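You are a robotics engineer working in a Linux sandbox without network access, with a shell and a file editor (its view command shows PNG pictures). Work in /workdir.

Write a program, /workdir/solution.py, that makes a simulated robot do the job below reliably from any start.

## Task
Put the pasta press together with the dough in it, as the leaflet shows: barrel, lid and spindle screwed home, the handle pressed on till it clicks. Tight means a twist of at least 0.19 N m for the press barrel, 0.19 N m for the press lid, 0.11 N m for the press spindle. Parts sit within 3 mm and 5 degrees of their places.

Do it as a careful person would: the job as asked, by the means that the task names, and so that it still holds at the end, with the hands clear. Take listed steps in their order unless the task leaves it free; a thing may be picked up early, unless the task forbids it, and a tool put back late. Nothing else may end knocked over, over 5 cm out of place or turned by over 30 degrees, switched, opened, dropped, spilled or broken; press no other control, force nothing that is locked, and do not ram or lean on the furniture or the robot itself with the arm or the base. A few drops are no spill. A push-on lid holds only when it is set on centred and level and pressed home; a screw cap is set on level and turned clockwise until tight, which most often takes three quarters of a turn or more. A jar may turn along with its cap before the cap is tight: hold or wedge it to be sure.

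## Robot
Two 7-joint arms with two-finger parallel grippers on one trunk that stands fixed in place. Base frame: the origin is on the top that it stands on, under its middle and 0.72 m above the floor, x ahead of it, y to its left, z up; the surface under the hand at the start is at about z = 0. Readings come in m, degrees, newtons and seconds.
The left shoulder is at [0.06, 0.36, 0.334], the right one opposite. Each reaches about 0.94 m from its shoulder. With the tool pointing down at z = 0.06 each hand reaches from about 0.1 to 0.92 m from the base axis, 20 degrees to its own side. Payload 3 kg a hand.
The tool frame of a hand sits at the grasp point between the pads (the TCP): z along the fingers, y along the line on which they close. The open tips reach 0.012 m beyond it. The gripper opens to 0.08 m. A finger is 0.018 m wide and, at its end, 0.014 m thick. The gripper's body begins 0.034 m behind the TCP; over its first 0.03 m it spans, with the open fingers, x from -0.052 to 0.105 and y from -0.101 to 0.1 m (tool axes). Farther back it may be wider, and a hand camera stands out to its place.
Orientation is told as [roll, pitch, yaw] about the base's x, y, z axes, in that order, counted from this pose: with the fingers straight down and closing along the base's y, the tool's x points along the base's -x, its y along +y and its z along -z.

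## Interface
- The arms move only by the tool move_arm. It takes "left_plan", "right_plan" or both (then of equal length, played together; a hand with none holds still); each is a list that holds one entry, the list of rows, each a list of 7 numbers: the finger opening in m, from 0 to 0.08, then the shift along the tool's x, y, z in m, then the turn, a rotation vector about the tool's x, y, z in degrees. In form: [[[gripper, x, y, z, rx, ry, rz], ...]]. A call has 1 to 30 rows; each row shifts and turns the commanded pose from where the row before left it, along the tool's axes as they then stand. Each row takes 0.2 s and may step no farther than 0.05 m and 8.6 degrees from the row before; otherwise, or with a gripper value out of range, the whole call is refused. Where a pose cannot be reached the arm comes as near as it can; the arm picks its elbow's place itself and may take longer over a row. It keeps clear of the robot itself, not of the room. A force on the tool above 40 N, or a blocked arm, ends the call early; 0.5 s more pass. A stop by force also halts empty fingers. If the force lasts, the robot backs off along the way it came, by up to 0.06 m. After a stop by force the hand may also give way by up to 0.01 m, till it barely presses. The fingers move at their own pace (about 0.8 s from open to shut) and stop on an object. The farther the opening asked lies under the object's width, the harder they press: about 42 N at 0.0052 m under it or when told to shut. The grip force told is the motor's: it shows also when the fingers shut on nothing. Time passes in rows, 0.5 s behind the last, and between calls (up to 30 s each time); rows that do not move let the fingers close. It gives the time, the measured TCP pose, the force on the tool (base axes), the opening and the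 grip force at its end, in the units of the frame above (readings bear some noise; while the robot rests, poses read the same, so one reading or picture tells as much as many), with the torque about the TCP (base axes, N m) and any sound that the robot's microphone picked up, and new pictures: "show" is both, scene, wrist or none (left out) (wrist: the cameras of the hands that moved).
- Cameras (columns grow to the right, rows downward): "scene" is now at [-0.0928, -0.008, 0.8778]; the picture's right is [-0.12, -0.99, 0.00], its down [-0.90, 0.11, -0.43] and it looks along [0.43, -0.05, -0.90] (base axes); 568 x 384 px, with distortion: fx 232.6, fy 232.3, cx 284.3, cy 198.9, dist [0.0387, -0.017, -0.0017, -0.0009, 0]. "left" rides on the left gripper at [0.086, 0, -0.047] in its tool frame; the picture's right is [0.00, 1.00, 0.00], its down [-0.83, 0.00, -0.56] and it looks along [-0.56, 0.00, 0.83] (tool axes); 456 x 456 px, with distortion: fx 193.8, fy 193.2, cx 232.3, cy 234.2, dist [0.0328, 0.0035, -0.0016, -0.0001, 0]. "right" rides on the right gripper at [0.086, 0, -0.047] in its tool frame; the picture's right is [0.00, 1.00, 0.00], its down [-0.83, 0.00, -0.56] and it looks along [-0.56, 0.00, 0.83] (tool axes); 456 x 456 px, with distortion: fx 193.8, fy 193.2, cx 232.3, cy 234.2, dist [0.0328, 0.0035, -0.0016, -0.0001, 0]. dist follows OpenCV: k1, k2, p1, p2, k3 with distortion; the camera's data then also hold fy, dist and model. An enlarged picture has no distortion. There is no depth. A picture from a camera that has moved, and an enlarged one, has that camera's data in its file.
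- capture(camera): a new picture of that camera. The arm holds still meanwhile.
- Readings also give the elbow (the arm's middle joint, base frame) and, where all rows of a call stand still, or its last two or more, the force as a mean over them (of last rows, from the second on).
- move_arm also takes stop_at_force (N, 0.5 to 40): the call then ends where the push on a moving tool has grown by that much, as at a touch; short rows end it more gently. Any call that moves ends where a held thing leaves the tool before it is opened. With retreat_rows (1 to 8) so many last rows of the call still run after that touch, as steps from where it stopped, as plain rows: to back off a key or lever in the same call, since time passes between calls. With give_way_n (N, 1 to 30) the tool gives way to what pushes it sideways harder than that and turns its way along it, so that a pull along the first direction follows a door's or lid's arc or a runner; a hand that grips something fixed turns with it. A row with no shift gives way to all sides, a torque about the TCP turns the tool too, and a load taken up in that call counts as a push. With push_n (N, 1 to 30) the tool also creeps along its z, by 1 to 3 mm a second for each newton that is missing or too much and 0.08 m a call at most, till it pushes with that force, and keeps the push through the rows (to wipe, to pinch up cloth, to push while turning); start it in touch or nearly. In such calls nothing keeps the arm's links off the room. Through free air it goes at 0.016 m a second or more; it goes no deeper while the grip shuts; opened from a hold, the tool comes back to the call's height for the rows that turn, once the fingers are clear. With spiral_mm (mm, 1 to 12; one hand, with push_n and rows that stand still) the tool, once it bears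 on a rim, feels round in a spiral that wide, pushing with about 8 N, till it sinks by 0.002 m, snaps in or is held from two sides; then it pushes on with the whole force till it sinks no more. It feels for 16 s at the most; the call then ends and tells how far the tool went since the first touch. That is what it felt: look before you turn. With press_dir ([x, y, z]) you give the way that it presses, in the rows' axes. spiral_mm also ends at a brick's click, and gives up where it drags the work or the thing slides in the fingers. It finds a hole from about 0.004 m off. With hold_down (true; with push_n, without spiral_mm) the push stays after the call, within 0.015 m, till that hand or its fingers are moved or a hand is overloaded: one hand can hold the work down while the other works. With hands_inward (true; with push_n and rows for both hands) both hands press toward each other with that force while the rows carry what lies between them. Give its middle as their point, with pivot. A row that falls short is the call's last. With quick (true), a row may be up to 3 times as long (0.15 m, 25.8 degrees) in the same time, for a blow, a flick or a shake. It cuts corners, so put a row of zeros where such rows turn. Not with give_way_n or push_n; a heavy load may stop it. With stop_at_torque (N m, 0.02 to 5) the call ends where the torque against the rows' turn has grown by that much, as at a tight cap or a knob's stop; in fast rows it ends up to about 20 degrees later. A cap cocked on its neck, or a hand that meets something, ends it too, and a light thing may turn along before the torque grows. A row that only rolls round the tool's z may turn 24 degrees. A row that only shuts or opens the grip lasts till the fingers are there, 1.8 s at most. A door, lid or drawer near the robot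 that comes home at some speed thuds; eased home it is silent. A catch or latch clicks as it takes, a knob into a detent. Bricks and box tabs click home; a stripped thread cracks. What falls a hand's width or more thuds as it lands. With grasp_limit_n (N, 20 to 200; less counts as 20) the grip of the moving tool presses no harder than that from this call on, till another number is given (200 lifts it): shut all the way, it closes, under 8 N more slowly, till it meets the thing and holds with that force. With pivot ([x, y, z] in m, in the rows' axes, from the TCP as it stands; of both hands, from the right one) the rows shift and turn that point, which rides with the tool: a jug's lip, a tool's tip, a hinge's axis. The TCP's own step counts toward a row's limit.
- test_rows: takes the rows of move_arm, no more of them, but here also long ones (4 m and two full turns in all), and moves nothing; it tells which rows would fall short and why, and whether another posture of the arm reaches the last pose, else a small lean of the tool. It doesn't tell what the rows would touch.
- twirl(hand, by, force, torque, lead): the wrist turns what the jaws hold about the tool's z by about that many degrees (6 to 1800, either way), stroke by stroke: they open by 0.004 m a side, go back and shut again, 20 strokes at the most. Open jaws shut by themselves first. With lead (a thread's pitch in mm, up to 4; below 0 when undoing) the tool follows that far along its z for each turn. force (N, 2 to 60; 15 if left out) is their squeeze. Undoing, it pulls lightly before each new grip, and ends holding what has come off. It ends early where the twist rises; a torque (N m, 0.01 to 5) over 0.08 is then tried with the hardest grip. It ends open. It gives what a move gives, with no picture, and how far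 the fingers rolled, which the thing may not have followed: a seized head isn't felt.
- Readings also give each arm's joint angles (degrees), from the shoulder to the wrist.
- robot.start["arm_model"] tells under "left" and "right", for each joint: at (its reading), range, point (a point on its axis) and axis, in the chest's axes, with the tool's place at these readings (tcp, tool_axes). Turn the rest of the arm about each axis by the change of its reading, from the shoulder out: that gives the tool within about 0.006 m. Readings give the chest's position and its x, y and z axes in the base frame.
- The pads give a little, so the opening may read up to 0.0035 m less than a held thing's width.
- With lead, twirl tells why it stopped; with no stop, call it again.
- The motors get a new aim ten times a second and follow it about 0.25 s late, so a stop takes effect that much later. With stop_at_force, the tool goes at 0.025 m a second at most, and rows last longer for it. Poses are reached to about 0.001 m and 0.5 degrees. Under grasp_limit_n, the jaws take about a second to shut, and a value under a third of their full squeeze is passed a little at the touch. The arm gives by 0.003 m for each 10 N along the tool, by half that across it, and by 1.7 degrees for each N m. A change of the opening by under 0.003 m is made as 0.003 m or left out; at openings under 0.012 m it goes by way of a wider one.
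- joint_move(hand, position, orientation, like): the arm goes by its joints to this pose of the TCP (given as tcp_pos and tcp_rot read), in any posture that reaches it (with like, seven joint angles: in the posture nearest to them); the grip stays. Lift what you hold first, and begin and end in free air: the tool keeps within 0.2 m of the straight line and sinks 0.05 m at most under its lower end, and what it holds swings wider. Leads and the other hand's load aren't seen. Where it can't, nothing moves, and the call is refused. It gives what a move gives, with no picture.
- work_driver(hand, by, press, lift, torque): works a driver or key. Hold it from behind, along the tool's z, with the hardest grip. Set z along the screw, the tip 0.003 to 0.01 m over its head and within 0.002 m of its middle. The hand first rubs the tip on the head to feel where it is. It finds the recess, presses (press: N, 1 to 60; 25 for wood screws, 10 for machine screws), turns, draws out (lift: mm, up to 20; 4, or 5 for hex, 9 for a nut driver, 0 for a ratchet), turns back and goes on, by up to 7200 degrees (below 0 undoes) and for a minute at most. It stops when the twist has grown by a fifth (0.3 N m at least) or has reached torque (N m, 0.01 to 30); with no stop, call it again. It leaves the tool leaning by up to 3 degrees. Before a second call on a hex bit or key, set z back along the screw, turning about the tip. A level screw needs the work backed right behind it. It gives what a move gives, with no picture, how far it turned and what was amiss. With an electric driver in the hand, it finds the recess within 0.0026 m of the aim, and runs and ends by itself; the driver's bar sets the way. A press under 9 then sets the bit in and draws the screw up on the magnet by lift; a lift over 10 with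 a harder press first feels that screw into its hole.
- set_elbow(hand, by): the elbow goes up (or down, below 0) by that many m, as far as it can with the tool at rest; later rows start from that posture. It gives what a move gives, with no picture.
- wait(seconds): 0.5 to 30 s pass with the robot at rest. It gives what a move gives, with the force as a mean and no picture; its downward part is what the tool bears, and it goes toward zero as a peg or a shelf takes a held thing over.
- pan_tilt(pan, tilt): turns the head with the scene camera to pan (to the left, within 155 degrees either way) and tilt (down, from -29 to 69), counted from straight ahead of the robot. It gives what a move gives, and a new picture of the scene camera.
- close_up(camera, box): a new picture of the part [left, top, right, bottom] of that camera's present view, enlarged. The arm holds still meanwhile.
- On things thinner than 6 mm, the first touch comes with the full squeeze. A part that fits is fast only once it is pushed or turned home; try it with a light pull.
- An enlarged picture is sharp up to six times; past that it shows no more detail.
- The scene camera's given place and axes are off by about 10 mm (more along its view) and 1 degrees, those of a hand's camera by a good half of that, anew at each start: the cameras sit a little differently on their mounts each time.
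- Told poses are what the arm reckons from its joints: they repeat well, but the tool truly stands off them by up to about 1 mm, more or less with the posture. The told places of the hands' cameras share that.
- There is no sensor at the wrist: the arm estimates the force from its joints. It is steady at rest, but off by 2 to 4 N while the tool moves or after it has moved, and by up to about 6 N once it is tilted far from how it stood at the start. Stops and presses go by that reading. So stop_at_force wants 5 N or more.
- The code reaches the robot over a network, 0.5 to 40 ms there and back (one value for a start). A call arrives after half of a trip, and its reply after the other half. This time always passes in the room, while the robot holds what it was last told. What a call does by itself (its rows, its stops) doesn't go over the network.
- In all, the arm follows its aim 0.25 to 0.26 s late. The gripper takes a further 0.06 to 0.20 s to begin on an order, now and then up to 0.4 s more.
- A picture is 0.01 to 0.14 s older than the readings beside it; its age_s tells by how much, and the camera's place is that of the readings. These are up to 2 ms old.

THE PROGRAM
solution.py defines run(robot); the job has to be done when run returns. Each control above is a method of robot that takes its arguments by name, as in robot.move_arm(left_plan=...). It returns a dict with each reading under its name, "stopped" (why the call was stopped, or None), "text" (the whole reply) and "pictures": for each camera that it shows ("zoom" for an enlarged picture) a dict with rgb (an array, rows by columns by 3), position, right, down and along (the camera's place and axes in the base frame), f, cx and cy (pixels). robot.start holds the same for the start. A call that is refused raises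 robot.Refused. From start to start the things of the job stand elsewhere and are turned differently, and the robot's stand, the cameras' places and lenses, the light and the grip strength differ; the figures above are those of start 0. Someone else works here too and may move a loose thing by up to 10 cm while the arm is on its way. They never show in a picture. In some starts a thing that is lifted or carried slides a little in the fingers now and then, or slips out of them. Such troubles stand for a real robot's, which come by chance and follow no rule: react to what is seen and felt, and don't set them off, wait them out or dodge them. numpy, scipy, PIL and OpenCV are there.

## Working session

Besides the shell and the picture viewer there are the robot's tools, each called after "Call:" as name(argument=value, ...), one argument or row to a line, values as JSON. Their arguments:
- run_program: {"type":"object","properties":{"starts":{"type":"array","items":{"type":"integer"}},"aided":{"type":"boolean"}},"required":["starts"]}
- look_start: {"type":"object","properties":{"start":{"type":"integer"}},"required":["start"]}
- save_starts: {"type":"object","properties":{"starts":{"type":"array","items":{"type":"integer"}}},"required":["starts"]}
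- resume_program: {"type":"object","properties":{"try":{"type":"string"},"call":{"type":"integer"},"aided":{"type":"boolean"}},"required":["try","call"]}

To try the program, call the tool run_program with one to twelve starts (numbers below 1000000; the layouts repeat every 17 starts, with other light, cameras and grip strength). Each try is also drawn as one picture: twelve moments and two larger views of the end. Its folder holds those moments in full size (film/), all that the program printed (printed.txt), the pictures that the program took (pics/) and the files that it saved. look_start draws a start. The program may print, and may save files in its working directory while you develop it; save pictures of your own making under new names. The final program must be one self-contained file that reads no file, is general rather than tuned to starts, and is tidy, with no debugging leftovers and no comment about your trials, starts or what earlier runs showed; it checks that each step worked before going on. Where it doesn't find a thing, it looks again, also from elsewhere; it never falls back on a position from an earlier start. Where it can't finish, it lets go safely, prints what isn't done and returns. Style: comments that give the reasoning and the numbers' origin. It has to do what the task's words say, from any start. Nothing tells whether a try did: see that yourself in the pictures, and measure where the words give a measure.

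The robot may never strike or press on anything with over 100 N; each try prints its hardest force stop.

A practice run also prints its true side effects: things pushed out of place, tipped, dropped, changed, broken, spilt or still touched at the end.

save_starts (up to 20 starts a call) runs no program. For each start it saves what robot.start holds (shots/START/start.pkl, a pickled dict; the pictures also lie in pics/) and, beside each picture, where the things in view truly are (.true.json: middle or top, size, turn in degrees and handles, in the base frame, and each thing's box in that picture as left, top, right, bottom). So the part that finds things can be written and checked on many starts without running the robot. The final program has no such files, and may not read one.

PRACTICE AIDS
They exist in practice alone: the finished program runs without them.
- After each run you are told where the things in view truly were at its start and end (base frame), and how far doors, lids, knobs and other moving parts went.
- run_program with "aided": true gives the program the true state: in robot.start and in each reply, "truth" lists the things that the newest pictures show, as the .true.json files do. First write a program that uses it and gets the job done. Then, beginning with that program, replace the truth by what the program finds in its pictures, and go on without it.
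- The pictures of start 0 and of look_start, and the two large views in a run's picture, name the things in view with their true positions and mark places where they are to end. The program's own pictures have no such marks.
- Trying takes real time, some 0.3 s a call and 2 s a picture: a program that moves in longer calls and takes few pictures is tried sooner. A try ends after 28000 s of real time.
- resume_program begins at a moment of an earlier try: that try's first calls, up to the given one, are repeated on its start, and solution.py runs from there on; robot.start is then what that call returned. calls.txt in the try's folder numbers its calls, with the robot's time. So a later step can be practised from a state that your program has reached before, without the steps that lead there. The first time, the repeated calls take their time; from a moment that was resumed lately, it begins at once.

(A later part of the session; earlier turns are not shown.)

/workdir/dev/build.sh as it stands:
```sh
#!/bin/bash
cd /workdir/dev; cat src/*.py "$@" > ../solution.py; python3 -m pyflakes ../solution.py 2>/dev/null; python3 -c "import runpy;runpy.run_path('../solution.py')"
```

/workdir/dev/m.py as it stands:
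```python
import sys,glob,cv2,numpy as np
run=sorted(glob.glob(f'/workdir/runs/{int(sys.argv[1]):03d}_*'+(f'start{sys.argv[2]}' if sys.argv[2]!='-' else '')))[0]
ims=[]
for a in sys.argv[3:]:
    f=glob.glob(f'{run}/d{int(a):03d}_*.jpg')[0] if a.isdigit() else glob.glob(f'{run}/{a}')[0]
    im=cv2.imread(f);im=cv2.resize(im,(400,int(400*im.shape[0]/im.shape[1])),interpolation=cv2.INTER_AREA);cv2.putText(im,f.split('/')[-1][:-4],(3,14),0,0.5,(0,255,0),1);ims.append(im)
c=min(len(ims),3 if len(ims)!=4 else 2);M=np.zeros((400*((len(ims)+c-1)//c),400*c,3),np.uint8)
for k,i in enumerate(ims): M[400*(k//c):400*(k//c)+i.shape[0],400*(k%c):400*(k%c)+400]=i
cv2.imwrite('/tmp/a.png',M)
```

```bash
cd /workdir/dev; ./build.sh; awk '/SCREWED spindle/{f=1} f' ../runs/048_start5108/log.txt | grep "stop_at_force\|hand_handle\|>>>" | cut -c1-150; for s in 6801 6803 6804 6805 6813; do echo == $s; grep "DROP\|>>>" ../runs/048_start$s/log.txt | cut -c1-190; done
```

```text
[949 c220]   d081_hand_handle w 0.64 at [ 0.1936 -0.1819  0.0394] tilt 0.5 yaw -3 err [-0.4  0.2 -1.2] true 0/177 hold p[ 0.6  0.  16.2] tilt 20.4 w22
[953 c221]   d082_hand_handle w 0.61 at [ 0.3774 -0.0559  0.342 ] tilt 0.7 yaw -15 err [ 0.3  0.1 -0.6] true 1/165 hold p[ 0.5  0.  16.2] tilt 20.8 w2
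[959 c222]   d084_hand_handle w 0.61 at [ 0.3599 -0.0839  0.3118] tilt 0.3 yaw 23 err [-0.   0.1 -0.8] true 0/-157 hold p[ 0.7  0.2 16. ] tilt 20.6 w2
[963 c222]   d085_hand_handle w 0.62 at [ 0.3598 -0.0852  0.2911] tilt 0.1 yaw 23 err [-0.2 -0.2 -0.5] true 0/-157 hold p[ 0.8  0.3 15.8] tilt 20.8 w2
[964 c222]     move_arm {'stop_at_force': 6} z 0.301 F [-0.3, 0.5, -0.1] Tz 0.05 w 0.0218 grip 30.9 stopped in row 5 (left hand): touch; 's line, as f
[967 c222]     move_arm {'stop_at_force': 6} z 0.292 F [-0.5, -1.6, 0.3] Tz 0.03 w 0.0218 grip 30.7 stopped in row 7 (left hand): touch; 's line, as f
[968 c222]     move_arm {'stop_at_force': 6} z 0.2919 F [-2.0, -2.2, 0.1] Tz 0.03 w 0.0218 grip 30.7 stopped in row 2 (left hand): touch; 's line, as 
[970 c222]     move_arm {'stop_at_force': 10} z 0.2919 F [-1.9, -2.3, -0.2] Tz 0.08 w 0.0218 grip 30.7 stopped in row 7 (left hand): touch; 's line, a
[972 c222]     move_arm {'stop_at_force': 16} z 0.2915 F [-2.2, 0.6, 1.2] Tz 0.01 w 0.0218 grip 31.4 heard: snap | stopped in row 9 (left hand): touch
[979 c222] >>> The press is together.
== 6801
[169 c61] DROP 55 wide xy [-2.5  1.5] r 2.9 fall 44 tilt [-0.1  0. ] hold p[-0.7  0.1 46.3] tilt -0.3 w35 0.0315 2.5 end tilt 0
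[207 c63] DROP 46 two xy [ 7.  -5.5] r 8.9 fall 44 tilt [-0.3  0. ] hold p[-0.2  0.1 46.1] tilt 0.3 w35 0.0312 2.5 end tilt 0
[244 c65] DROP 46 wide xy [ 0.3 -0.1] r 0.3 fall 47 tilt [-0.2 -0.2] hold p[-0.3  0.1 45.8] tilt 0.5 w35 0.0315 1.9 end tilt 0
[282 c66] DROP 55 two LOST
[340 c79] DROP 55 wide xy [-0. -0.] r 0.0 fall 62 tilt [-0.1  0.1] hold p[ 6.3 -0.1 28.2] tilt 82.1 w35 0.0315 2.4 end tilt 0
[384 c81] DROP 46 two xy [-6.2  3.1] r 6.9 fall 44 tilt [ 0.1 -0.1] hold p[-0.   0.1 46.3] tilt 0.7 w35 0.0312 3.2 end tilt 0
[422 c83] DROP 46 wide LOST
[486 c94] DROP 55 two xy [ 9.2 -3.5] r 9.9 fall 61 tilt [-0.1  0.1] hold p[-6.8  0.1 28.2] tilt -81.6 w35 0.0308 2.4 end tilt 3
[530 c97] DROP 55 wide xy [5.8 5.2] r 7.8 fall 41 tilt [-0.2 -0.2] hold p[ 1.8  0.  52.8] tilt -0.8 w35 0.0304 2.1 end tilt 3
[569 c99] DROP 46 two xy [-5.1  4.1] r 6.6 fall 50 tilt [-0.2 -0.1] hold p[ 2.5 -0.1 45.1] tilt 3.6 w35 0.0308 1.7 end tilt 0
[607 c101] DROP 46 wide xy [-6.   5.8] r 8.3 fall 50 tilt [ 0.1 -0.5] hold p[ 0.7 -0.2 45.5] tilt 1.3 w35 0.0312 2.6 end tilt 1
[647 c103] DROP 55 two xy [4.  1.5] r 4.3 fall 37 tilt [-0.1 -0.1] hold p[ 0.2 -0.1 53.8] tilt -1.0 w35 0.0319 1.8 end tilt 0
[684 c105] >>> dough: the dough has slipped out of the fingers
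[706 c111] >>> dbg first AttributeError("'NoneType' object has no attribute 'merit'")
== 6803
[98 c49] >>> die: the die is not where it was
[226 c62] DROP 46 wide xy [-0.1  4.7] r 4.7 fall 45 tilt [0.  0.1] hold p[ 0.4 -0.1 46.8] tilt 0.2 w35 0.0316 2.3 end tilt 1
[274 c64] DROP 55 two xy [-0.   0.1] r 0.1 fall 37 tilt [0.1 0.2] hold p[ 0.7 -0.2 54.1] tilt 1.3 w35 0.0319 2.5 end tilt 1
[320 c66] DROP 55 wide xy [-4.6  5.1] r 6.9 fall 37 tilt [0.2 0.1] hold p[-0.2 -0.2 54.9] tilt 0.5 w35 0.0315 1.5 end tilt 2
[368 c68] DROP 46 two xy [-1.6  0.6] r 1.7 fall 45 tilt [-0.2 -0.3] hold p[ 1.9  0.2 49.7] tilt 2.6 w35 0.0316 1.6 end tilt 1
[406 c70] DROP 46 wide xy [-0.7 -0.4] r 0.8 fall 46 tilt [-0.  -0.1] hold p[-0.1  0.  45.5] tilt -0.5 w35 0.0321 1.9 end tilt 1
[446 c72] DROP 55 two xy [-9.7 -4.4] r 10.6 fall 38 tilt [-0.2 -0.1] hold p[-1.   0.1 55.9] tilt 0.4 w35 0.0319 0.8 end tilt 0
[483 c74] DROP 55 wide LOST
[530 c81] >>> dough: the dough has slipped out of the fingers
[612 c95] DROP 46 two LOST
[693 c126] >>> dough: the dough is not where it was
[795 c163] >>> dough: the dough is not where it was
== 6804
[170 c49] DROP 55 two xy [-7.5  3.5] r 8.3 fall 49 tilt [-0. -0.] hold p[-0.5 -0.1 46.2] tilt 0.2 w35 0.0296 2.7 end tilt 1
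[212 c51] DROP 55 wide xy [-11.9  -3.1] r 12.3 fall 43 tilt [-0.1  0.1] hold p[ 3.6 -0.2 51.5] tilt 1.3 w35 0.0304 2.7 end tilt 1
[252 c53] DROP 46 two xy [-4.7 -2.3] r 5.2 fall 50 tilt [-0.1  0.1] hold p[ 2.7 -0.2 44. ] tilt 0.9 w35 0.0308 1.7 end tilt 0
[282 c55] DROP 46 wide xy [-4.9 -1.3] r 5.1 fall 49 tilt [ 0.  -0.1] hold p[ 2.2 -0.2 44. ] tilt -1.2 w35 0.0304 2.1 end tilt 1
[319 c57] DROP 55 two xy [-6.3 -0.8] r 6.4 fall 42 tilt [0.2 0.1] hold p[ 1.7 -0.1 52.7] tilt -1.1 w35 0.0308 2.4 end tilt 1
[358 c59] DROP 55 wide xy [-3.7 -7.2] r 8.1 fall 39 tilt [-0.2  0. ] hold p[ 1.3  0.1 53.7] tilt -1.2 w35 0.0304 3.0 end tilt 1
[397 c61] DROP 46 two xy [18.1 -0.2] r 18.2 fall 64 tilt [0.1 0.2] hold p[-0.3  0.4 45.4] tilt -1.3 w35 0.0312 2.6 end tilt 8
[406 c62] >>> dough: the dough is not where it was
[428 c69] >>> dbg first AttributeError("'NoneType' object has no attribute 'merit'")
== 6805
[164 c48] DROP 46 wide xy [-3.7  4.4] r 5.8 fall 48 tilt [ 0.  -0.1] hold p[-3.5  0.  44.8] tilt -26.1 w35 0.0318 2.1 end tilt 0
[210 c50] DROP 55 two xy [-1.7  1.3] r 2.1 fall 36 tilt [0.2 0.3] hold p[ 0.7 -0.1 54.9] tilt 1.0 w35 0.0312 2.9 end tilt 0
[243 c52] DROP 55 wide xy [ 0.1 -0. ] r 0.1 fall 34 tilt [ 0.  -0.2] hold p[-0.1  0.2 55.2] tilt 0.4 w35 0.0314 2.2 end tilt 0
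[280 c54] DROP 46 two xy [0.4 0.2] r 0.5 fall 44 tilt [-0.1  0.2] hold p[ 0.2  0.  46.8] tilt 0.3 w35 0.0318 1.5 end tilt 1
[313 c56] DROP 46 wide xy [0.3 0.4] r 0.5 fall 44 tilt [ 0.  -0.2] hold p[ 0.1 -0.  46.5] tilt 0.3 w35 0.0318 2.7 end tilt 1
[351 c58] DROP 55 two xy [-4.1 -3.4] r 5.3 fall 34 tilt [0.2 0.1] hold p[-0.5  0.2 55.5] tilt 0.7 w35 0.0312 3.0 end tilt 1
[387 c60] DROP 55 wide xy [ 0.1 -0.2] r 0.2 fall 34 tilt [ 0.2 -0.1] hold p[-0.2  0.3 55.5] tilt 0.8 w35 0.0316 2.2 end tilt 1
[424 c62] DROP 46 two xy [ 0.1 -0.4] r 0.4 fall 44 tilt [-0.1  0.1] hold p[-0.4  0.1 46.9] tilt 0.2 w35 0.0316 2.6 end tilt 1
[456 c64] DROP 46 wide xy [2.8 1.1] r 3.0 fall 44 tilt [ 0.1 -0.1] hold p[-0.3  0.  46.2] tilt 0.5 w35 0.0322 2.3 end tilt 1
[491 c66] DROP 55 two xy [-5.9 -3. ] r 6.6 fall 36 tilt [0.2 0.1] hold p[-0.1  0.  55.1] tilt -0.2 w35 0.0316 2.0 end tilt 1
[526 c68] DROP 55 wide xy [-1.6 -0.6] r 1.7 fall 34 tilt [-0.3 -0. ] hold p[ 1.3 -0.  55.3] tilt 0.3 w35 0.032 1.2 end tilt 1
[571 c70] DROP 46 two xy [-7.5 -1.3] r 7.6 fall 51 tilt [-0.1  0.1] hold p[ 0.5  0.1 46.2] tilt 1.0 w35 0.03 1.7 end tilt 0
[607 c72] DROP 46 wide LOST
[676 c83] DROP 55 two xy [-5.7  5.6] r 8.0 fall 55 tilt [ 0.  -0.4] hold p[-9.7 -0.3 37.7] tilt -63.5 w35 0.0316 3.0 end tilt 0
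[726 c85] DROP 55 wide xy [-15.9   2.7] r 16.2 fall 43 tilt [0.1 0.2] hold p[ 3.5 -0.3 52.2] tilt -1.9 w35 0.0296 2.2 end tilt 1
[765 c87] DROP 46 two xy [-2.4 -0.2] r 2.4 fall 49 tilt [0.4 0. ] hold p[ 3.2  0.3 44.8] tilt 1.3 w35 0.0304 1.9 end tilt 2
== 6813
[190 c52] DROP 55 wide LOST
[232 c61] >>> dough: the fingers met something on the way to the dough
[325 c115] >>> dough: the dough is not where it was
```

```bash
cd /workdir/dev; grep "grip dough\|stopped\|heard" ../runs/048_start6805/log.txt | sed 's/stopped in row.*hand)://; s/; .s line.*//' | cut -c1-150 | tail -50; W=170 ./seg 47 5108 640 975 60; python3 m.py 47 5108 99 104 106 108 109 116 121 126
```

```text
[142 c47]     move_arm {} z 0.0437 F [-0.7, 0.2, -0.3] Tz -0.2 w 0.0318 grip 2.0  the held thing left the tool; the commanded pose is now the measured
[143 c47]   grip dough asked 0.0324 open 0.0318 N 2.1
[189 c49]     move_arm {} z 0.1731 F [-0.2, -0.8, 1.9] Tz -0.14 w 0.0312 grip 2.5  the held thing left the tool; the commanded pose is now the measure
[190 c49]   grip dough asked 0.0318 open 0.0312 N 2.7
[224 c51]     move_arm {} z 0.1732 F [-0.8, -1.1, 2.9] Tz -0.06 w 0.0314 grip 2.4  the held thing left the tool; the commanded pose is now the measure
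[225 c51]   grip dough asked 0.0318 open 0.0314 N 2.1
[260 c53]     move_arm {} z 0.1645 F [-0.6, -0.2, 1.3] Tz -0.02 w 0.0318 grip 1.5  the held thing left the tool; the commanded pose is now the measure
[262 c53]   grip dough asked 0.0318 open 0.0318 N 1.7
[296 c55]     move_arm {} z 0.1639 F [-1.4, 0.0, 1.6] Tz 0.06 w 0.0318 grip 1.5  the held thing left the tool; the commanded pose is now the measured 
[297 c55]   grip dough asked 0.0318 open 0.0318 N 2.4
[329 c57]     move_arm {} z 0.173 F [-1.9, 0.3, 1.9] Tz -0.08 w 0.0312 grip 2.5  the held thing left the tool; the commanded pose is now the measured 
[330 c57]   grip dough asked 0.0318 open 0.0312 N 2.5
[367 c59]     move_arm {} z 0.1735 F [-1.7, -0.6, 0.8] Tz -0.03 w 0.0316 grip 2.3  the held thing left the tool; the commanded pose is now the measure
[368 c59]   grip dough asked 0.0318 open 0.0316 N 2.1
[404 c61]     move_arm {} z 0.1645 F [-0.9, -0.2, -0.1] Tz -0.08 w 0.0316 grip 2.7  the held thing left the tool; the commanded pose is now the measur
[405 c61]   grip dough asked 0.0318 open 0.0316 N 2.6
[439 c63]   grip dough asked 0.0318 open 0.0322 N 1.7
[471 c65]   grip dough asked 0.0314 open 0.0316 N 2.4
[508 c67]   grip dough asked 0.0318 open 0.032 N 1.4
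[540 c69]     move_arm {} z 0.1642 F [-0.4, 0.2, 1.9] Tz 0.05 w 0.0298 grip 4.7  the held thing left the tool; the commanded pose is now the measured 
[551 c69]     move_arm {} z 0.1642 F [-0.7, 0.4, 1.6] Tz 0.03 w 0.03 grip 1.4  the held thing left the tool; the commanded pose is now the measured on
[552 c69]   grip dough asked 0.0302 open 0.03 N 1.3
[591 c71]   grip dough asked 0.0314 open 0.0316 N 1.4
[606 c72]     move_arm {} z 0.2084 F [-0.6, 0.8, 2.3] Tz 0.08 w 0.08 grip 0.0 heard: thud
[650 c82]     move_arm {} z 0.0234 F [-0.2, -0.1, -0.4] Tz -0.02 w 0.0316 grip 2.1  the held thing left the tool; the commanded pose is now the measur
[652 c82]   grip dough asked 0.0324 open 0.0316 N 2.8
[708 c84]   grip dough asked 0.031 open 0.0296 N 1.9
[745 c87]   grip dough asked 0.0318 open 0.0304 N 2.2
[656] d054_locate_spindle w 0.45 at [ 0.2315 -0.0582 0.0035] tilt 83.9 yaw -150 
[661] d055_locate_spindle w 0.36 at [ 0.2316 -0.0578 0.0038] tilt 83.8 yaw -150 
[668] grip spindle asked 0.0 open 0.0252 N 31.3
[669] {} z 0.0516 F [0.1, 1.0, 2.3] Tz -0.26 w 0.0 grip 23.3  the held thing left the tool
[669] >>> spindle: the spindle has slipped out of the fingers
[686] spindle [ 0.1864 -0.0813 0.0103] tilt 84 
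[686] FIRST spindle merit -5.08 right hold p[ 3.9 0. 76.3] tilt 78.0 w26 q [ 123. 16. -60. 153. -144. -18. -179.] seat None 
[727] d056_locate_spindle w 0.46 at [ 0.2301 -0.0572 0.0041] tilt 84.1 yaw -149 
[731] d057_locate_spindle w 0.37 at [ 0.2306 -0.0571 0.0041] tilt 84.1 yaw -149 
[736] grip spindle asked 0.0 open 0.0252 N 31.0
[738] d058_hand_spindle w 0.04 at [ 0.2305 -0.0576 0.045 ] tilt 84.4 yaw 30 hold p[ 3.2 -0.1 76.4] tilt 78.5 w26 open 0.0252 grip 30.7
[738] NEXT spindle merit -3.46 right hold p[ 3.2 -0.1 76.4] tilt 78.5 w26 q [-19. 9. 3. 143. 37. 79. 19.] seat 0.036 [ 0.3565 -0.2822] 
[738] REFUSED joint_move [ 118. -20. -59. 101. -121. 34. -148.] it found no way there; nothing moved
[755] d059_hand_spindle w 0.41 at [ 0.399 -0.3579 0.0681] tilt 18.3 yaw -60 hold p[ 2. -0.1 84.6] tilt 77.0 w26 open 0.0252 grip 31.6
[755] d060_aim_holder w 0.77 at [ 0.3583 -0.2793 0.0001] tilt 0.0 yaw -0 
[761] d061_hand_spindle w 0.38 at [ 0.3585 -0.2793 0.0615] tilt 0.5 yaw -60 hold p[ 1.9 -0.1 85.4] tilt 73.3 w26 open 0.0252 grip 31.1
[761] d062_aim_holder w 0.68 at [ 0.358 -0.2794 0. ] tilt 0.0 yaw 0 
[765] d063_hand_spindle w 0.37 at [ 0.3578 -0.2783 0.0411] tilt 0.7 yaw -61 hold p[ 2. -0.2 85. ] tilt 75.2 w26 open 0.0252 grip 30.8
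[768] d064_hand_spindle w 0.41 at [ 0.3571 -0.2781 0.0403] tilt 0.9 yaw -61 hold p[ 2. -0.2 85. ] tilt 75.5 w26 open 0.0252 grip 30.6
[773] lowered [-0.3 -0.3 0.1] F [ 0.9 -1.4 1.1]
[776] FIRST spindle merit -0.60 left hold p[ 0. 0. 78.] tilt 0.0 w26 q [ 51. 40. 18. 88. -14. 54. -62.] seat None 
[785] d065_locate_spindle w 0.33 at [ 0.361 -0.2807 0.0033] tilt 1.2 yaw -60 
[790] d066_locate_spindle w 0.43 at [ 0.3617 -0.2795 0.007 ] tilt 0.3 yaw -60 
[798] grip spindle asked 0.0 open 0.0252 N 30.9
[800] d067_hand_spindle w 0.43 at [ 0.36 -0.2804 0.0793] tilt 0.9 yaw -135 hold p[-1.9 -0.4 81.1] tilt -0.7 w26 open 0.0252 grip 30.9
[800] NEXT spindle merit -0.39 left hold p[-1.9 -0.4 81.1] tilt -0.7 w26 q [ -21. -11. 73. 119. 13. 65. -104.] seat 0.217 [ 0.3609 -0.0838] 
[804] d068_hand_spindle w 0.47 at [ 0.3612 -0.0833 0.2722] tilt 0.7 yaw -150 hold p[-2.8 0. 81.3] tilt -1.6 w26 open 0.0252 grip 31.0
[804] >>> spindle: the spindle has slid in the fingers
[804] NEXT spindle merit -2.82 left hold p[-2.8 0. 81.3] tilt -1.6 w26 q [ 52. 38. 15. 89. -10. 53. -50.] seat 0.036 [ 0.3565 -0.2822] 
[809] d069_hand_spindle w 0.52 at [ 0.3601 -0.2768 0.0844] tilt 3.2 yaw -120 hold p[-2.5 0. 88.3] tilt -4.7 w26 open 0.0252 grip 31.4
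[809] d070_aim_holder w 0.70 at [ 0.3619 -0.28 -0.0008] tilt 0.0 yaw -1 
[813] d071_hand_spindle w 0.54 at [ 0.3623 -0.2801 0.0599] tilt 0.0 yaw -120 hold p[-2.5 0. 88.3] tilt -4.7 w26 open 0.0252 grip 31.7
[813] d072_aim_holder w 0.66 at [ 0.3608 -0.2796 -0.001 ] tilt 0.0 yaw 1 
[818] d073_hand_spindle w 0.57 at [ 0.3612 -0.2792 0.0402] tilt 0.2 yaw -120 hold p[-2.6 0.1 88.4] tilt -4.9 w26 open 0.0252 grip 30.8
[818] d074_aim_holder w 0.63 at [ 0.3612 -0.2799 -0.0007] tilt 0.0 yaw 1 
[822] lowered [-0.8 0.1 -0.1] F [-0.1 -1. 0.2]
[825] FIRST spindle merit -0.58 left hold p[ 0. 0. 78.] tilt 0.0 w26 q [ 50. 41. 18. 88. -15. 54. -77.] seat None 
[828] d075_locate_spindle w 0.36 at [ 0.3605 -0.2804 0.0039] tilt 1.1 yaw -120 
[832] d076_locate_spindle w 0.44 at [ 0.3604 -0.2802 0.0045] tilt 1.1 yaw -120 
[838] grip spindle asked 0.0 open 0.0252 N 30.6
[840] d077_hand_spindle w 0.45 at [ 0.3599 -0.2798 0.081 ] tilt 1.0 yaw -150 hold p[ 0.2 0.1 77.4] tilt -0.2 w26 open 0.0252 grip 31.1
[840] NEXT spindle merit -0.41 left hold p[ 0.2 0.1 77.4] tilt -0.2 w26 q [-27. -16. 78. 119. 17. 66. 13.] seat 0.217 [ 0.3609 -0.0838] 
[845] d078_hand_spindle w 0.46 at [ 0.3605 -0.0831 0.2717] tilt 0.2 yaw -30 hold p[ 1.4 0.3 76.5] tilt 0.7 w26 open 0.0252 grip 30.7
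[845] d079_aim_lid w 0.55 at [ 0.3588 -0.0831 0.1828] tilt 0.0 yaw -0 
[850] d080_hand_spindle w 0.37 at [ 0.3595 -0.0845 0.241 ] tilt 0.5 yaw -30 hold p[ 0. 0.1 77.4] tilt 0.5 w26 open 0.0252 grip 31.0
[850] d081_aim_lid w 0.57 at [ 0.3587 -0.0839 0.1828] tilt 0.0 yaw -0 
[853] d082_hand_spindle w 0.46 at [ 0.3581 -0.0834 0.2219] tilt 0.3 yaw -30 hold p[ 0.2 0.1 77.4] tilt -0.3 w26 open 0.0252 grip 31.5
[853] d083_aim_lid w 0.58 at [ 0.3592 -0.084 0.1827] tilt 0.0 yaw -0 
[857] d084_hand_spindle w 0.46 at [ 0.3587 -0.0832 0.2212] tilt 0.3 yaw -31 hold p[ 0.3 0. 77.4] tilt 0.3 w26 open 0.0252 grip 30.9
[857] d085_aim_lid w 0.57 at [ 0.359 -0.0838 0.1828] tilt 0.0 yaw -0 
[860] {saf: 6} z 0.2866 F [4.2, -4.6, -6.4] Tz 0.11 w 0.0252 grip 30.6  touch
[861] {saf: 6} z 0.2868 F [2.4, -1.4, -0.6] Tz 0.2 w 0.0252 grip 30.9  touch
[861] lowered [ 0. -0.3 -0.3] F [ 2.4 -1.4 -0.6]
[927] twirl {hand: left, by: 1800, force: 25, lead: 4, torque: 0.29} z 0.2744 F [-0.2, 1.4, -1.9] Tz 0.01 w 0.04 grip 0.1 fingers rolled: 1110.0 | strokes: 7
[972] twirl {hand: left, by: 1800, force: 25, lead: 4, torque: 0.29} z 0.2696 F [0.5, -0.2, -3.1] Tz 0.04 w 0.04 grip 0.0 fingers rolled: 364.0 | strokes: 5 | stopped: th
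[974] SCREWED spindle 4.094444444444445
```

View /tmp/a.png

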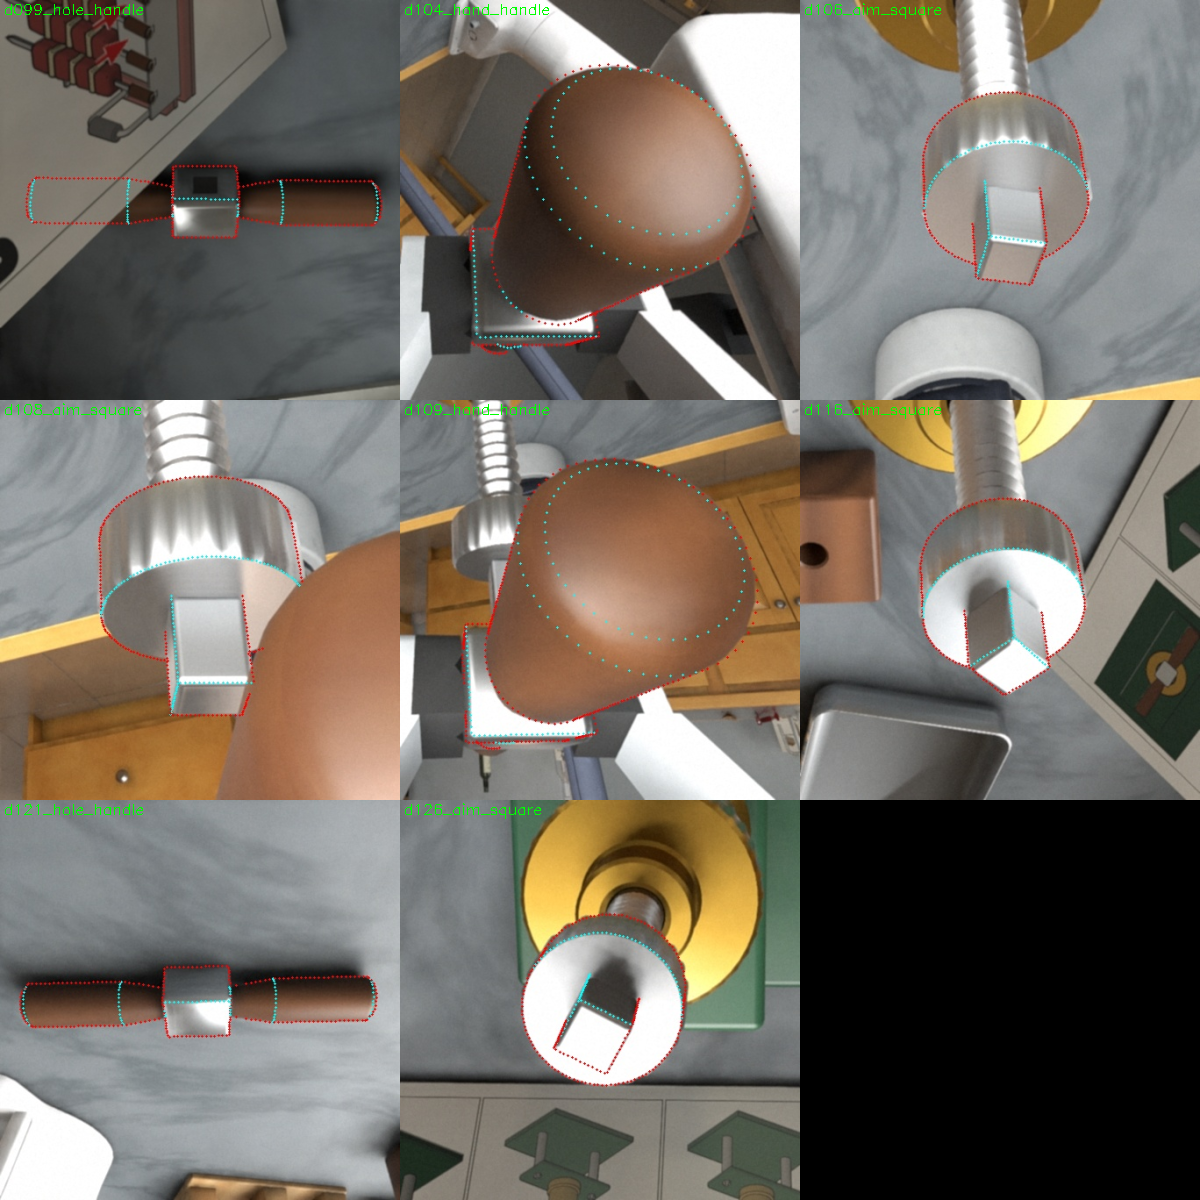

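```bash
cd /workdir/dev; ls; wc -l src/*.py; cat build.sh
```

```text
allplan.py
ba.py
bench.py
build.sh
c1.py
c2.py
c3.py
c4.py
cal0.pkl
cl.py
close0.pkl
collect1.py
collect2.py
d1.py
d2.py
d3.py
dbg.py
e.py
e1.py
e2.py
e3.py
e4.py
ed.py
f1.py
f2.py
f3.py
f4.py
fingers0.pkl
lg
lib.py
m.py
mont.py
mounts0.pkl
mounts0f.pkl
off.py
phys.py
pl.py
py
q.py
qd.py
r1.py
rid.py
seg
shapes0.py
sm
src
sv.py
t1.py
t2.py
t3.py
t4.py
t5.py
t6.py
t7.py
truth0.py
tune.py
x1.py
x2.py
x3.py
x4.py
x5.py
x6.py
x7.py
xp.py
z1.py
zt.py
    87 src/10_geometry.py
    72 src/20_kinematics.py
   209 src/30_planner.py
   125 src/40_camera.py
   138 src/50_shapes.py
   113 src/55_fitting.py
   135 src/60_arm.py
    78 src/65_eye.py
    52 src/70_relief.py
    69 src/72_parts.py
   175 src/74_finding.py
   174 src/76_holds.py
    80 src/80_scene.py
    92 src/82_moving.py
   227 src/84_looking.py
   243 src/86_routes.py
   245 src/88_handling.py
   145 src/90_job.py
  2459 total
#!/bin/bash
cd /workdir/dev; cat src/*.py "$@" > ../solution.py; python3 -m pyflakes ../solution.py 2>/dev/null; python3 -c "import runpy;runpy.run_path('../solution.py')"
```

```bash
cd /workdir/dev; cat src/88_handling.py
```

```text
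# ------------------------------------------------------------- handling a part

TOUCH = 6  # N; the force reading is off by up to 4 N in motion
WIDTH_GIVE = 3.5 * MM  # the pads give, so the opening reads up to this much under the width
# The dough gives about 1 mm for each newton, less where the pads lie aslant on it, and keeps a dent
# from about 7 N on; 1.3 N hold its 60 g.
DOUGH_SQUEEZE, DOUGH_SQUEEZE_ASLANT, DOUGH_HELD = 3 * MM, 2.4 * MM, 1.3


def astray(tool, planned):
    """Is a pose too far from the planned one to count on the room that was found there?"""
    distance, angle = gap(tool, planned)
    return distance > 0.008 or angle > 8


class Handler:
    def __init__(self, looker):
        self.looker, self.mover, self.scene = looker, looker.mover, looker.scene

    def feel(self, arm, goal, pace=2 * MM, force=TOUCH):
        """A slow straight move that ends at a touch. Noise can end it, too: only a stop that
        comes again at the same place is a touch. True if the goal was reached."""
        for _ in range(8):
            before = arm.tool
            stopped = arm.slide(goal, pace, stop_at_force=force)
            if stopped and "blocked" in stopped:
                raise Hindered(f"the {arm.side} arm was stopped: {stopped}")
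            if not arm.link.reading["stopped"]:
                return True
            if gap(before, arm.tool)[0] < MM:
                break
        return False

    def take(self, part, route):
        """Go to the part, look again from near by and from nearer, grip it and lift it."""
        arm, hold, scene = route.arm, route.hold, self.scene
        arm.jaws(jaw_room(hold))
        start, _, planned, _ = self.mover.begin(arm, route.moves).stroke
        back = unit((start - planned)[:3, 3])

        def grasp_at(at):
            frame = min(alike(part, at, 7.5), key=lambda frame: gap(frame @ hold.grasp, planned)[1])
            return frame, off_table(frame @ hold.grasp, arm.asked)

        def come_to(goal):
            if not self.feel(arm, goal, 4 * MM, 10):
                self.mover.mishaps.append(planned)
                arm.slide(start)
                raise Trouble(f"the fingers met something on the way to the {part.name}")
            arm.settle(goal)

        frame, tool = grasp_at(self.looker.locate(arm, part))
        if astray(tool, planned):
            return  # to be planned anew for this place
        come_to(shifted(tool, 0.03 * back))
        frame, tool = grasp_at(self.looker.locate(arm, part, again=True))
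        come_to(tool)
        if not self.grip(arm, part, hold._replace(grasp=inverse(frame) @ arm.tool)):
            self.mover.mishaps.append(planned)
            arm.slide(start)
            raise Trouble(f"the fingers missed the {part.name}")
        # Out of the holder, the spindle has to rise by the depth of the hole first.
        upright = scene.loose.pop(part)[2, 2] > 0.9
        rise = LIFT + IN_HOLDER.mouth * (part is SPINDLE and upright)
        for _ in range(4):  # a part that swivels in the fingers keeps one end on the table
            arm.settle(shifted(arm.tool, rise * Z), 3 * MM)
            self.looker.in_hand(arm)
            if apply(arm.tool @ inverse(arm.held.hold.grasp), part.cloud)[:, 2].min() > LIFT / 2:
                break
            rise = 0.03

    def drag(self, part, route):
        """Draw the part over the table. After the touch, the hand goes 1.5 mm deeper, which the arm's
        give turns into about 5 N; the soft dough is only pressed by the same depth as in a grip."""
        arm, before = route.arm, self.scene.loose[part]
        arm.jaws(0.04)
        _, *way, _ = self.mover.begin(arm, route.moves).stroke
        at = self.looker.locate(arm, part)
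        aside = apply(at, part.shape.middle) - apply(before, part.shape.middle)
        if np.linalg.norm(aside) > 0.008:
            return
        self.mover.mishaps.append(way[0])  # should the part not follow, another way is tried
        arm.jaws(0)
        self.feel(arm, shifted(way[0], aside - (DOUGH_SQUEEZE if part is DOUGH else 0.012) * Z))
        start = shifted(arm.tool, -1.5 * MM * (part is not DOUGH) * Z)
        if gap(start, way[0])[0] < 0.02:
            all(self.feel(arm, shifted(start, (tool - way[0])[:3, 3]), 3 * MM, 12) for tool in way)
            self.scene.loose[part] = shifted(at, (arm.tool - start)[:3, 3] * [1, 1, 0])
            self.scene.hole = None  # the handle may have rolled over
        arm.slide(shifted(arm.tool, LIFT * Z))

    def grip(self, arm, part, hold):
        """Rigid parts get the full grip. The jaws stop up to 1 mm off the opening asked, so on
        the dough they begin on the safe side, and are shut anew where that holds too lightly.
        False, with the jaws open again, where they have not met the part as they should."""
        aslant = 0.2 < abs(hold.grasp[2, 2]) < 0.98
        for more in np.array([0, 0.4, 0.8, 1.6]) * MM:
            opening = 0
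            if part is DOUGH:
                arm.jaws(hold.width + 4 * MM)  # from near by they meet it slowly
                opening = hold.width - (DOUGH_SQUEEZE_ASLANT if aslant else DOUGH_SQUEEZE) - more
            arm.jaws(opening)
            arm.play(np.zeros((3, 6)))
            if part is not DOUGH or arm.squeeze > DOUGH_HELD:
                break
        least = opening - 3 * MM if part is DOUGH else hold.width - WIDTH_GIVE - MM
        if arm.gripping and least < arm.opening < hold.width + 2 * MM:
            arm.held = Held(part, hold)
        else:
            arm.jaws(jaw_room(hold))
        return arm.held is not None

    def hand_over(self, route):
        giver, taker, part = route.arm, route.taker.arm, route.arm.held.part
        self.mover.begin(giver, route.moves)
        self.looker.in_hand(giver)
        taker.jaws(jaw_room(route.taker.hold))
        planned = self.mover.begin(taker, route.taker.moves, alone=False).stroke[1]
        # The part may have slid on the way; the grasp goes with it.
        tool = giver.tool @ inverse(giver.held.hold.grasp) @ route.hold.grasp @ inverse(route.moves[0].stroke[0]) @ planned
        if astray(tool, planned):
            raise Trouble(f"the {part.name} has slid in the fingers")
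        taker.settle(backed(tool, 0.04), MM)
        if not (self.feel(taker, tool, 3 * MM, 8) and self.grip(taker, part, route.taker.hold)):
            taker.slide(backed(tool, STAND_OFF))
            raise Trouble(f"the other hand does not get hold of the {part.name}")
        self.let_go(giver)
        self.looker.in_hand(taker)

    def put(self, route):
        """Carry the part over its seat, line it up by sight and lower it by touch."""
        arm, seat, looker = route.arm, route.seat, self.looker
        part, base = arm.held.part, route.base
        stroke = self.mover.begin(arm, route.moves).stroke
        # The part's pose on the base, at height 0.
        frame = shifted(stroke[1] @ inverse(route.hold.grasp), -(seat.mouth + HOVER) * Z - base[:3, 3])

        def tool_at(height):
            return shifted(frame, base[:3, 3] + height * Z) @ arm.held.hold.grasp

        for step, clear in enumerate([HOVER] + [5 * MM] * (4 if seat.guide else 0)):
            looker.in_hand(arm)
            hold = arm.held.hold
            if (astray(hold.grasp, route.hold.grasp) or release_height(seat, hold) is None
                    or seat is SEATS[part] and not serves(part, hold)):
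                raise Trouble(f"the {part.name} has slid in the fingers")
            if seat.guide:
                base = looker.aim(arm, seat, base, again=step > 0)
            if seat.guide is SQUARE:
                frame = min(pose(rotation=base[:3, :3] @ turn(Z, np.arange(0, 360, 90))), key=lambda f: gap(f, frame)[1])
            goal = tool_at(seat.mouth + clear)
            if gap(goal, arm.tool)[0] < 0.8 * MM and gap(goal, arm.tool)[1] < 1:
                break
            arm.settle(goal, 0.3 * MM)
        arm.link.clicks = 0
        height = release_height(seat, arm.held.hold)
        slack = max(2.2 * MM, (seat.mouth - height) / 4) if seat.guide else HOVER / 2
        self.lower(arm, tool_at(height), slack, feels_end=not seat.inside)
        if seat is SEATS[part]:
            self.scene.loose[STAND] = pose(base[:3, 3] * [1, 1, 0], route.base[:3, :3])
            self.scene.fitted[part] = seat.rest
        else:
            self.scene.loose[part] = shifted(frame, base[:3, 3] * [1, 1, 0] + seat.rest * Z)
            self.scene.hole = None
        if not (seat is SEATS[part] and part in (SPINDLE, HANDLE)):
            self.let_go(arm)

    def lower(self, arm, goal, slack, feels_end):
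        """Down to within slack of the goal. A part that lands on a rim instead is helped to find the opening."""
        def short():
            return arm.tool[2, 3] - goal[2, 3] > slack

        self.feel(arm, shifted(goal, -3 * MM * feels_end * Z))
        if short() and arm.held.part is not DOUGH:
            arm.play(np.zeros((3, 6)), push_n=8, spiral_mm=3, press_dir=(-arm.tool[2, :3]).tolist())
            self.feel(arm, shifted(arm.tool, (goal[2, 3] - arm.tool[2, 3]) * Z))
        if short():
            raise Trouble(f"the {arm.held.part.name} does not go in")

    def let_go(self, arm, hold=None):
        held, arm.held = arm.held, None
        if held and held.part is DOUGH:  # it drops straighter where the jaws at first give it only its own width
            arm.jaws(arm.opening + 3.1 * MM)
            arm.play(np.zeros((3, 6)))
        arm.jaws(jaw_room(hold or held.hold))
        arm.settle(backed(arm.tool, LIFT), 3 * MM)

    def screw(self, part):
        """Turn a part that rests on its thread clockwise, until the twist that is asked for stops
        the wrist. That is well over what counts as tight, as the wrist's reading is off by about
        0.1 N m. A stop short of the thread's length has to come twice running. Gives the turns
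        made, or None where no stop came."""
        seat, hold = SEATS[part], HOLDS[part][0]
        arm = self.mover.carrier or self.straddle(part, hold)
        arm.held, stops, turns = None, 0, 0.0  # it is the thread that holds it from now on
        for _ in range(8):
            stopped = arm.call("twirl", hand=arm.side, by=1800, force=25, lead=seat.lead, torque=seat.twist + 0.18)
            turns += abs(arm.link.reading["fingers rolled"]) / 360
            stops = stops + 1 if stopped and "torque asked" in stopped else 0
            if stops == 2 or turns > seat.turns + (-0.2 if stops else 2):
                break
        self.let_go(arm, hold)
        return turns if stops else None

    def unscrew(self, part):
        """Take off a part that has not run down its thread."""
        seat, hold = SEATS[part], HOLDS[part][0]
        arm = self.straddle(part, hold)
        for _ in range(4):
            arm.call("twirl", hand=arm.side, by=-1800, force=25, lead=-seat.lead, torque=1.0)
            if arm.gripping and self.grip(arm, part, hold):
                del self.scene.fitted[part]
                return
        self.let_go(arm, hold)

    def straddle(self, part, hold):
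        """Bring an open hand round the part in the press, on its axis."""
        mover, scene = self.mover, self.scene
        tools = [frame @ hold.grasp for frame in alike(part, scene.on_axis(scene.fitted[part]), 30)]
        strokes = [[backed(tool, 0.05), tool] for tool in tools]
        arm, moves = mover.either(lambda arm: mover.moves(mover.space(arm, (part,)), strokes, WIDE, spin=(-70, 70)))
        arm.jaws(jaw_room(hold))
        tool = mover.begin(arm, moves).stroke[1]
        at = self.looker.in_press(part, arm)
        if at is None:
            raise Lost(part, tool[:3, 3], f"the {part.name} does not sit straight")
        scene.fitted[part] = at[2, 3]
        tool = pose(at[:3, 3] + hold.grasp[:3, 3], tool[:3, :3])
        if not self.feel(arm, tool, 5 * MM, 10):
            raise Trouble(f"the fingers met something on the way to the {part.name}")
        arm.settle(tool)
        return arm

    def press(self, arm):
        """Press the handle on, harder each time, until it clicks. Arm and pads give 0.45 mm for each
        newton, and the robot allows 40 N."""
        for force in (10, 16, 22, 28, 34, 40):
            if not arm.link.clicks:
                arm.slide(shifted(arm.tool, -0.024 * Z), MM, stop_at_force=force)
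        if not arm.link.clicks:
            del self.scene.fitted[HANDLE]
            raise Trouble("it does not click")
        self.let_go(arm)
```

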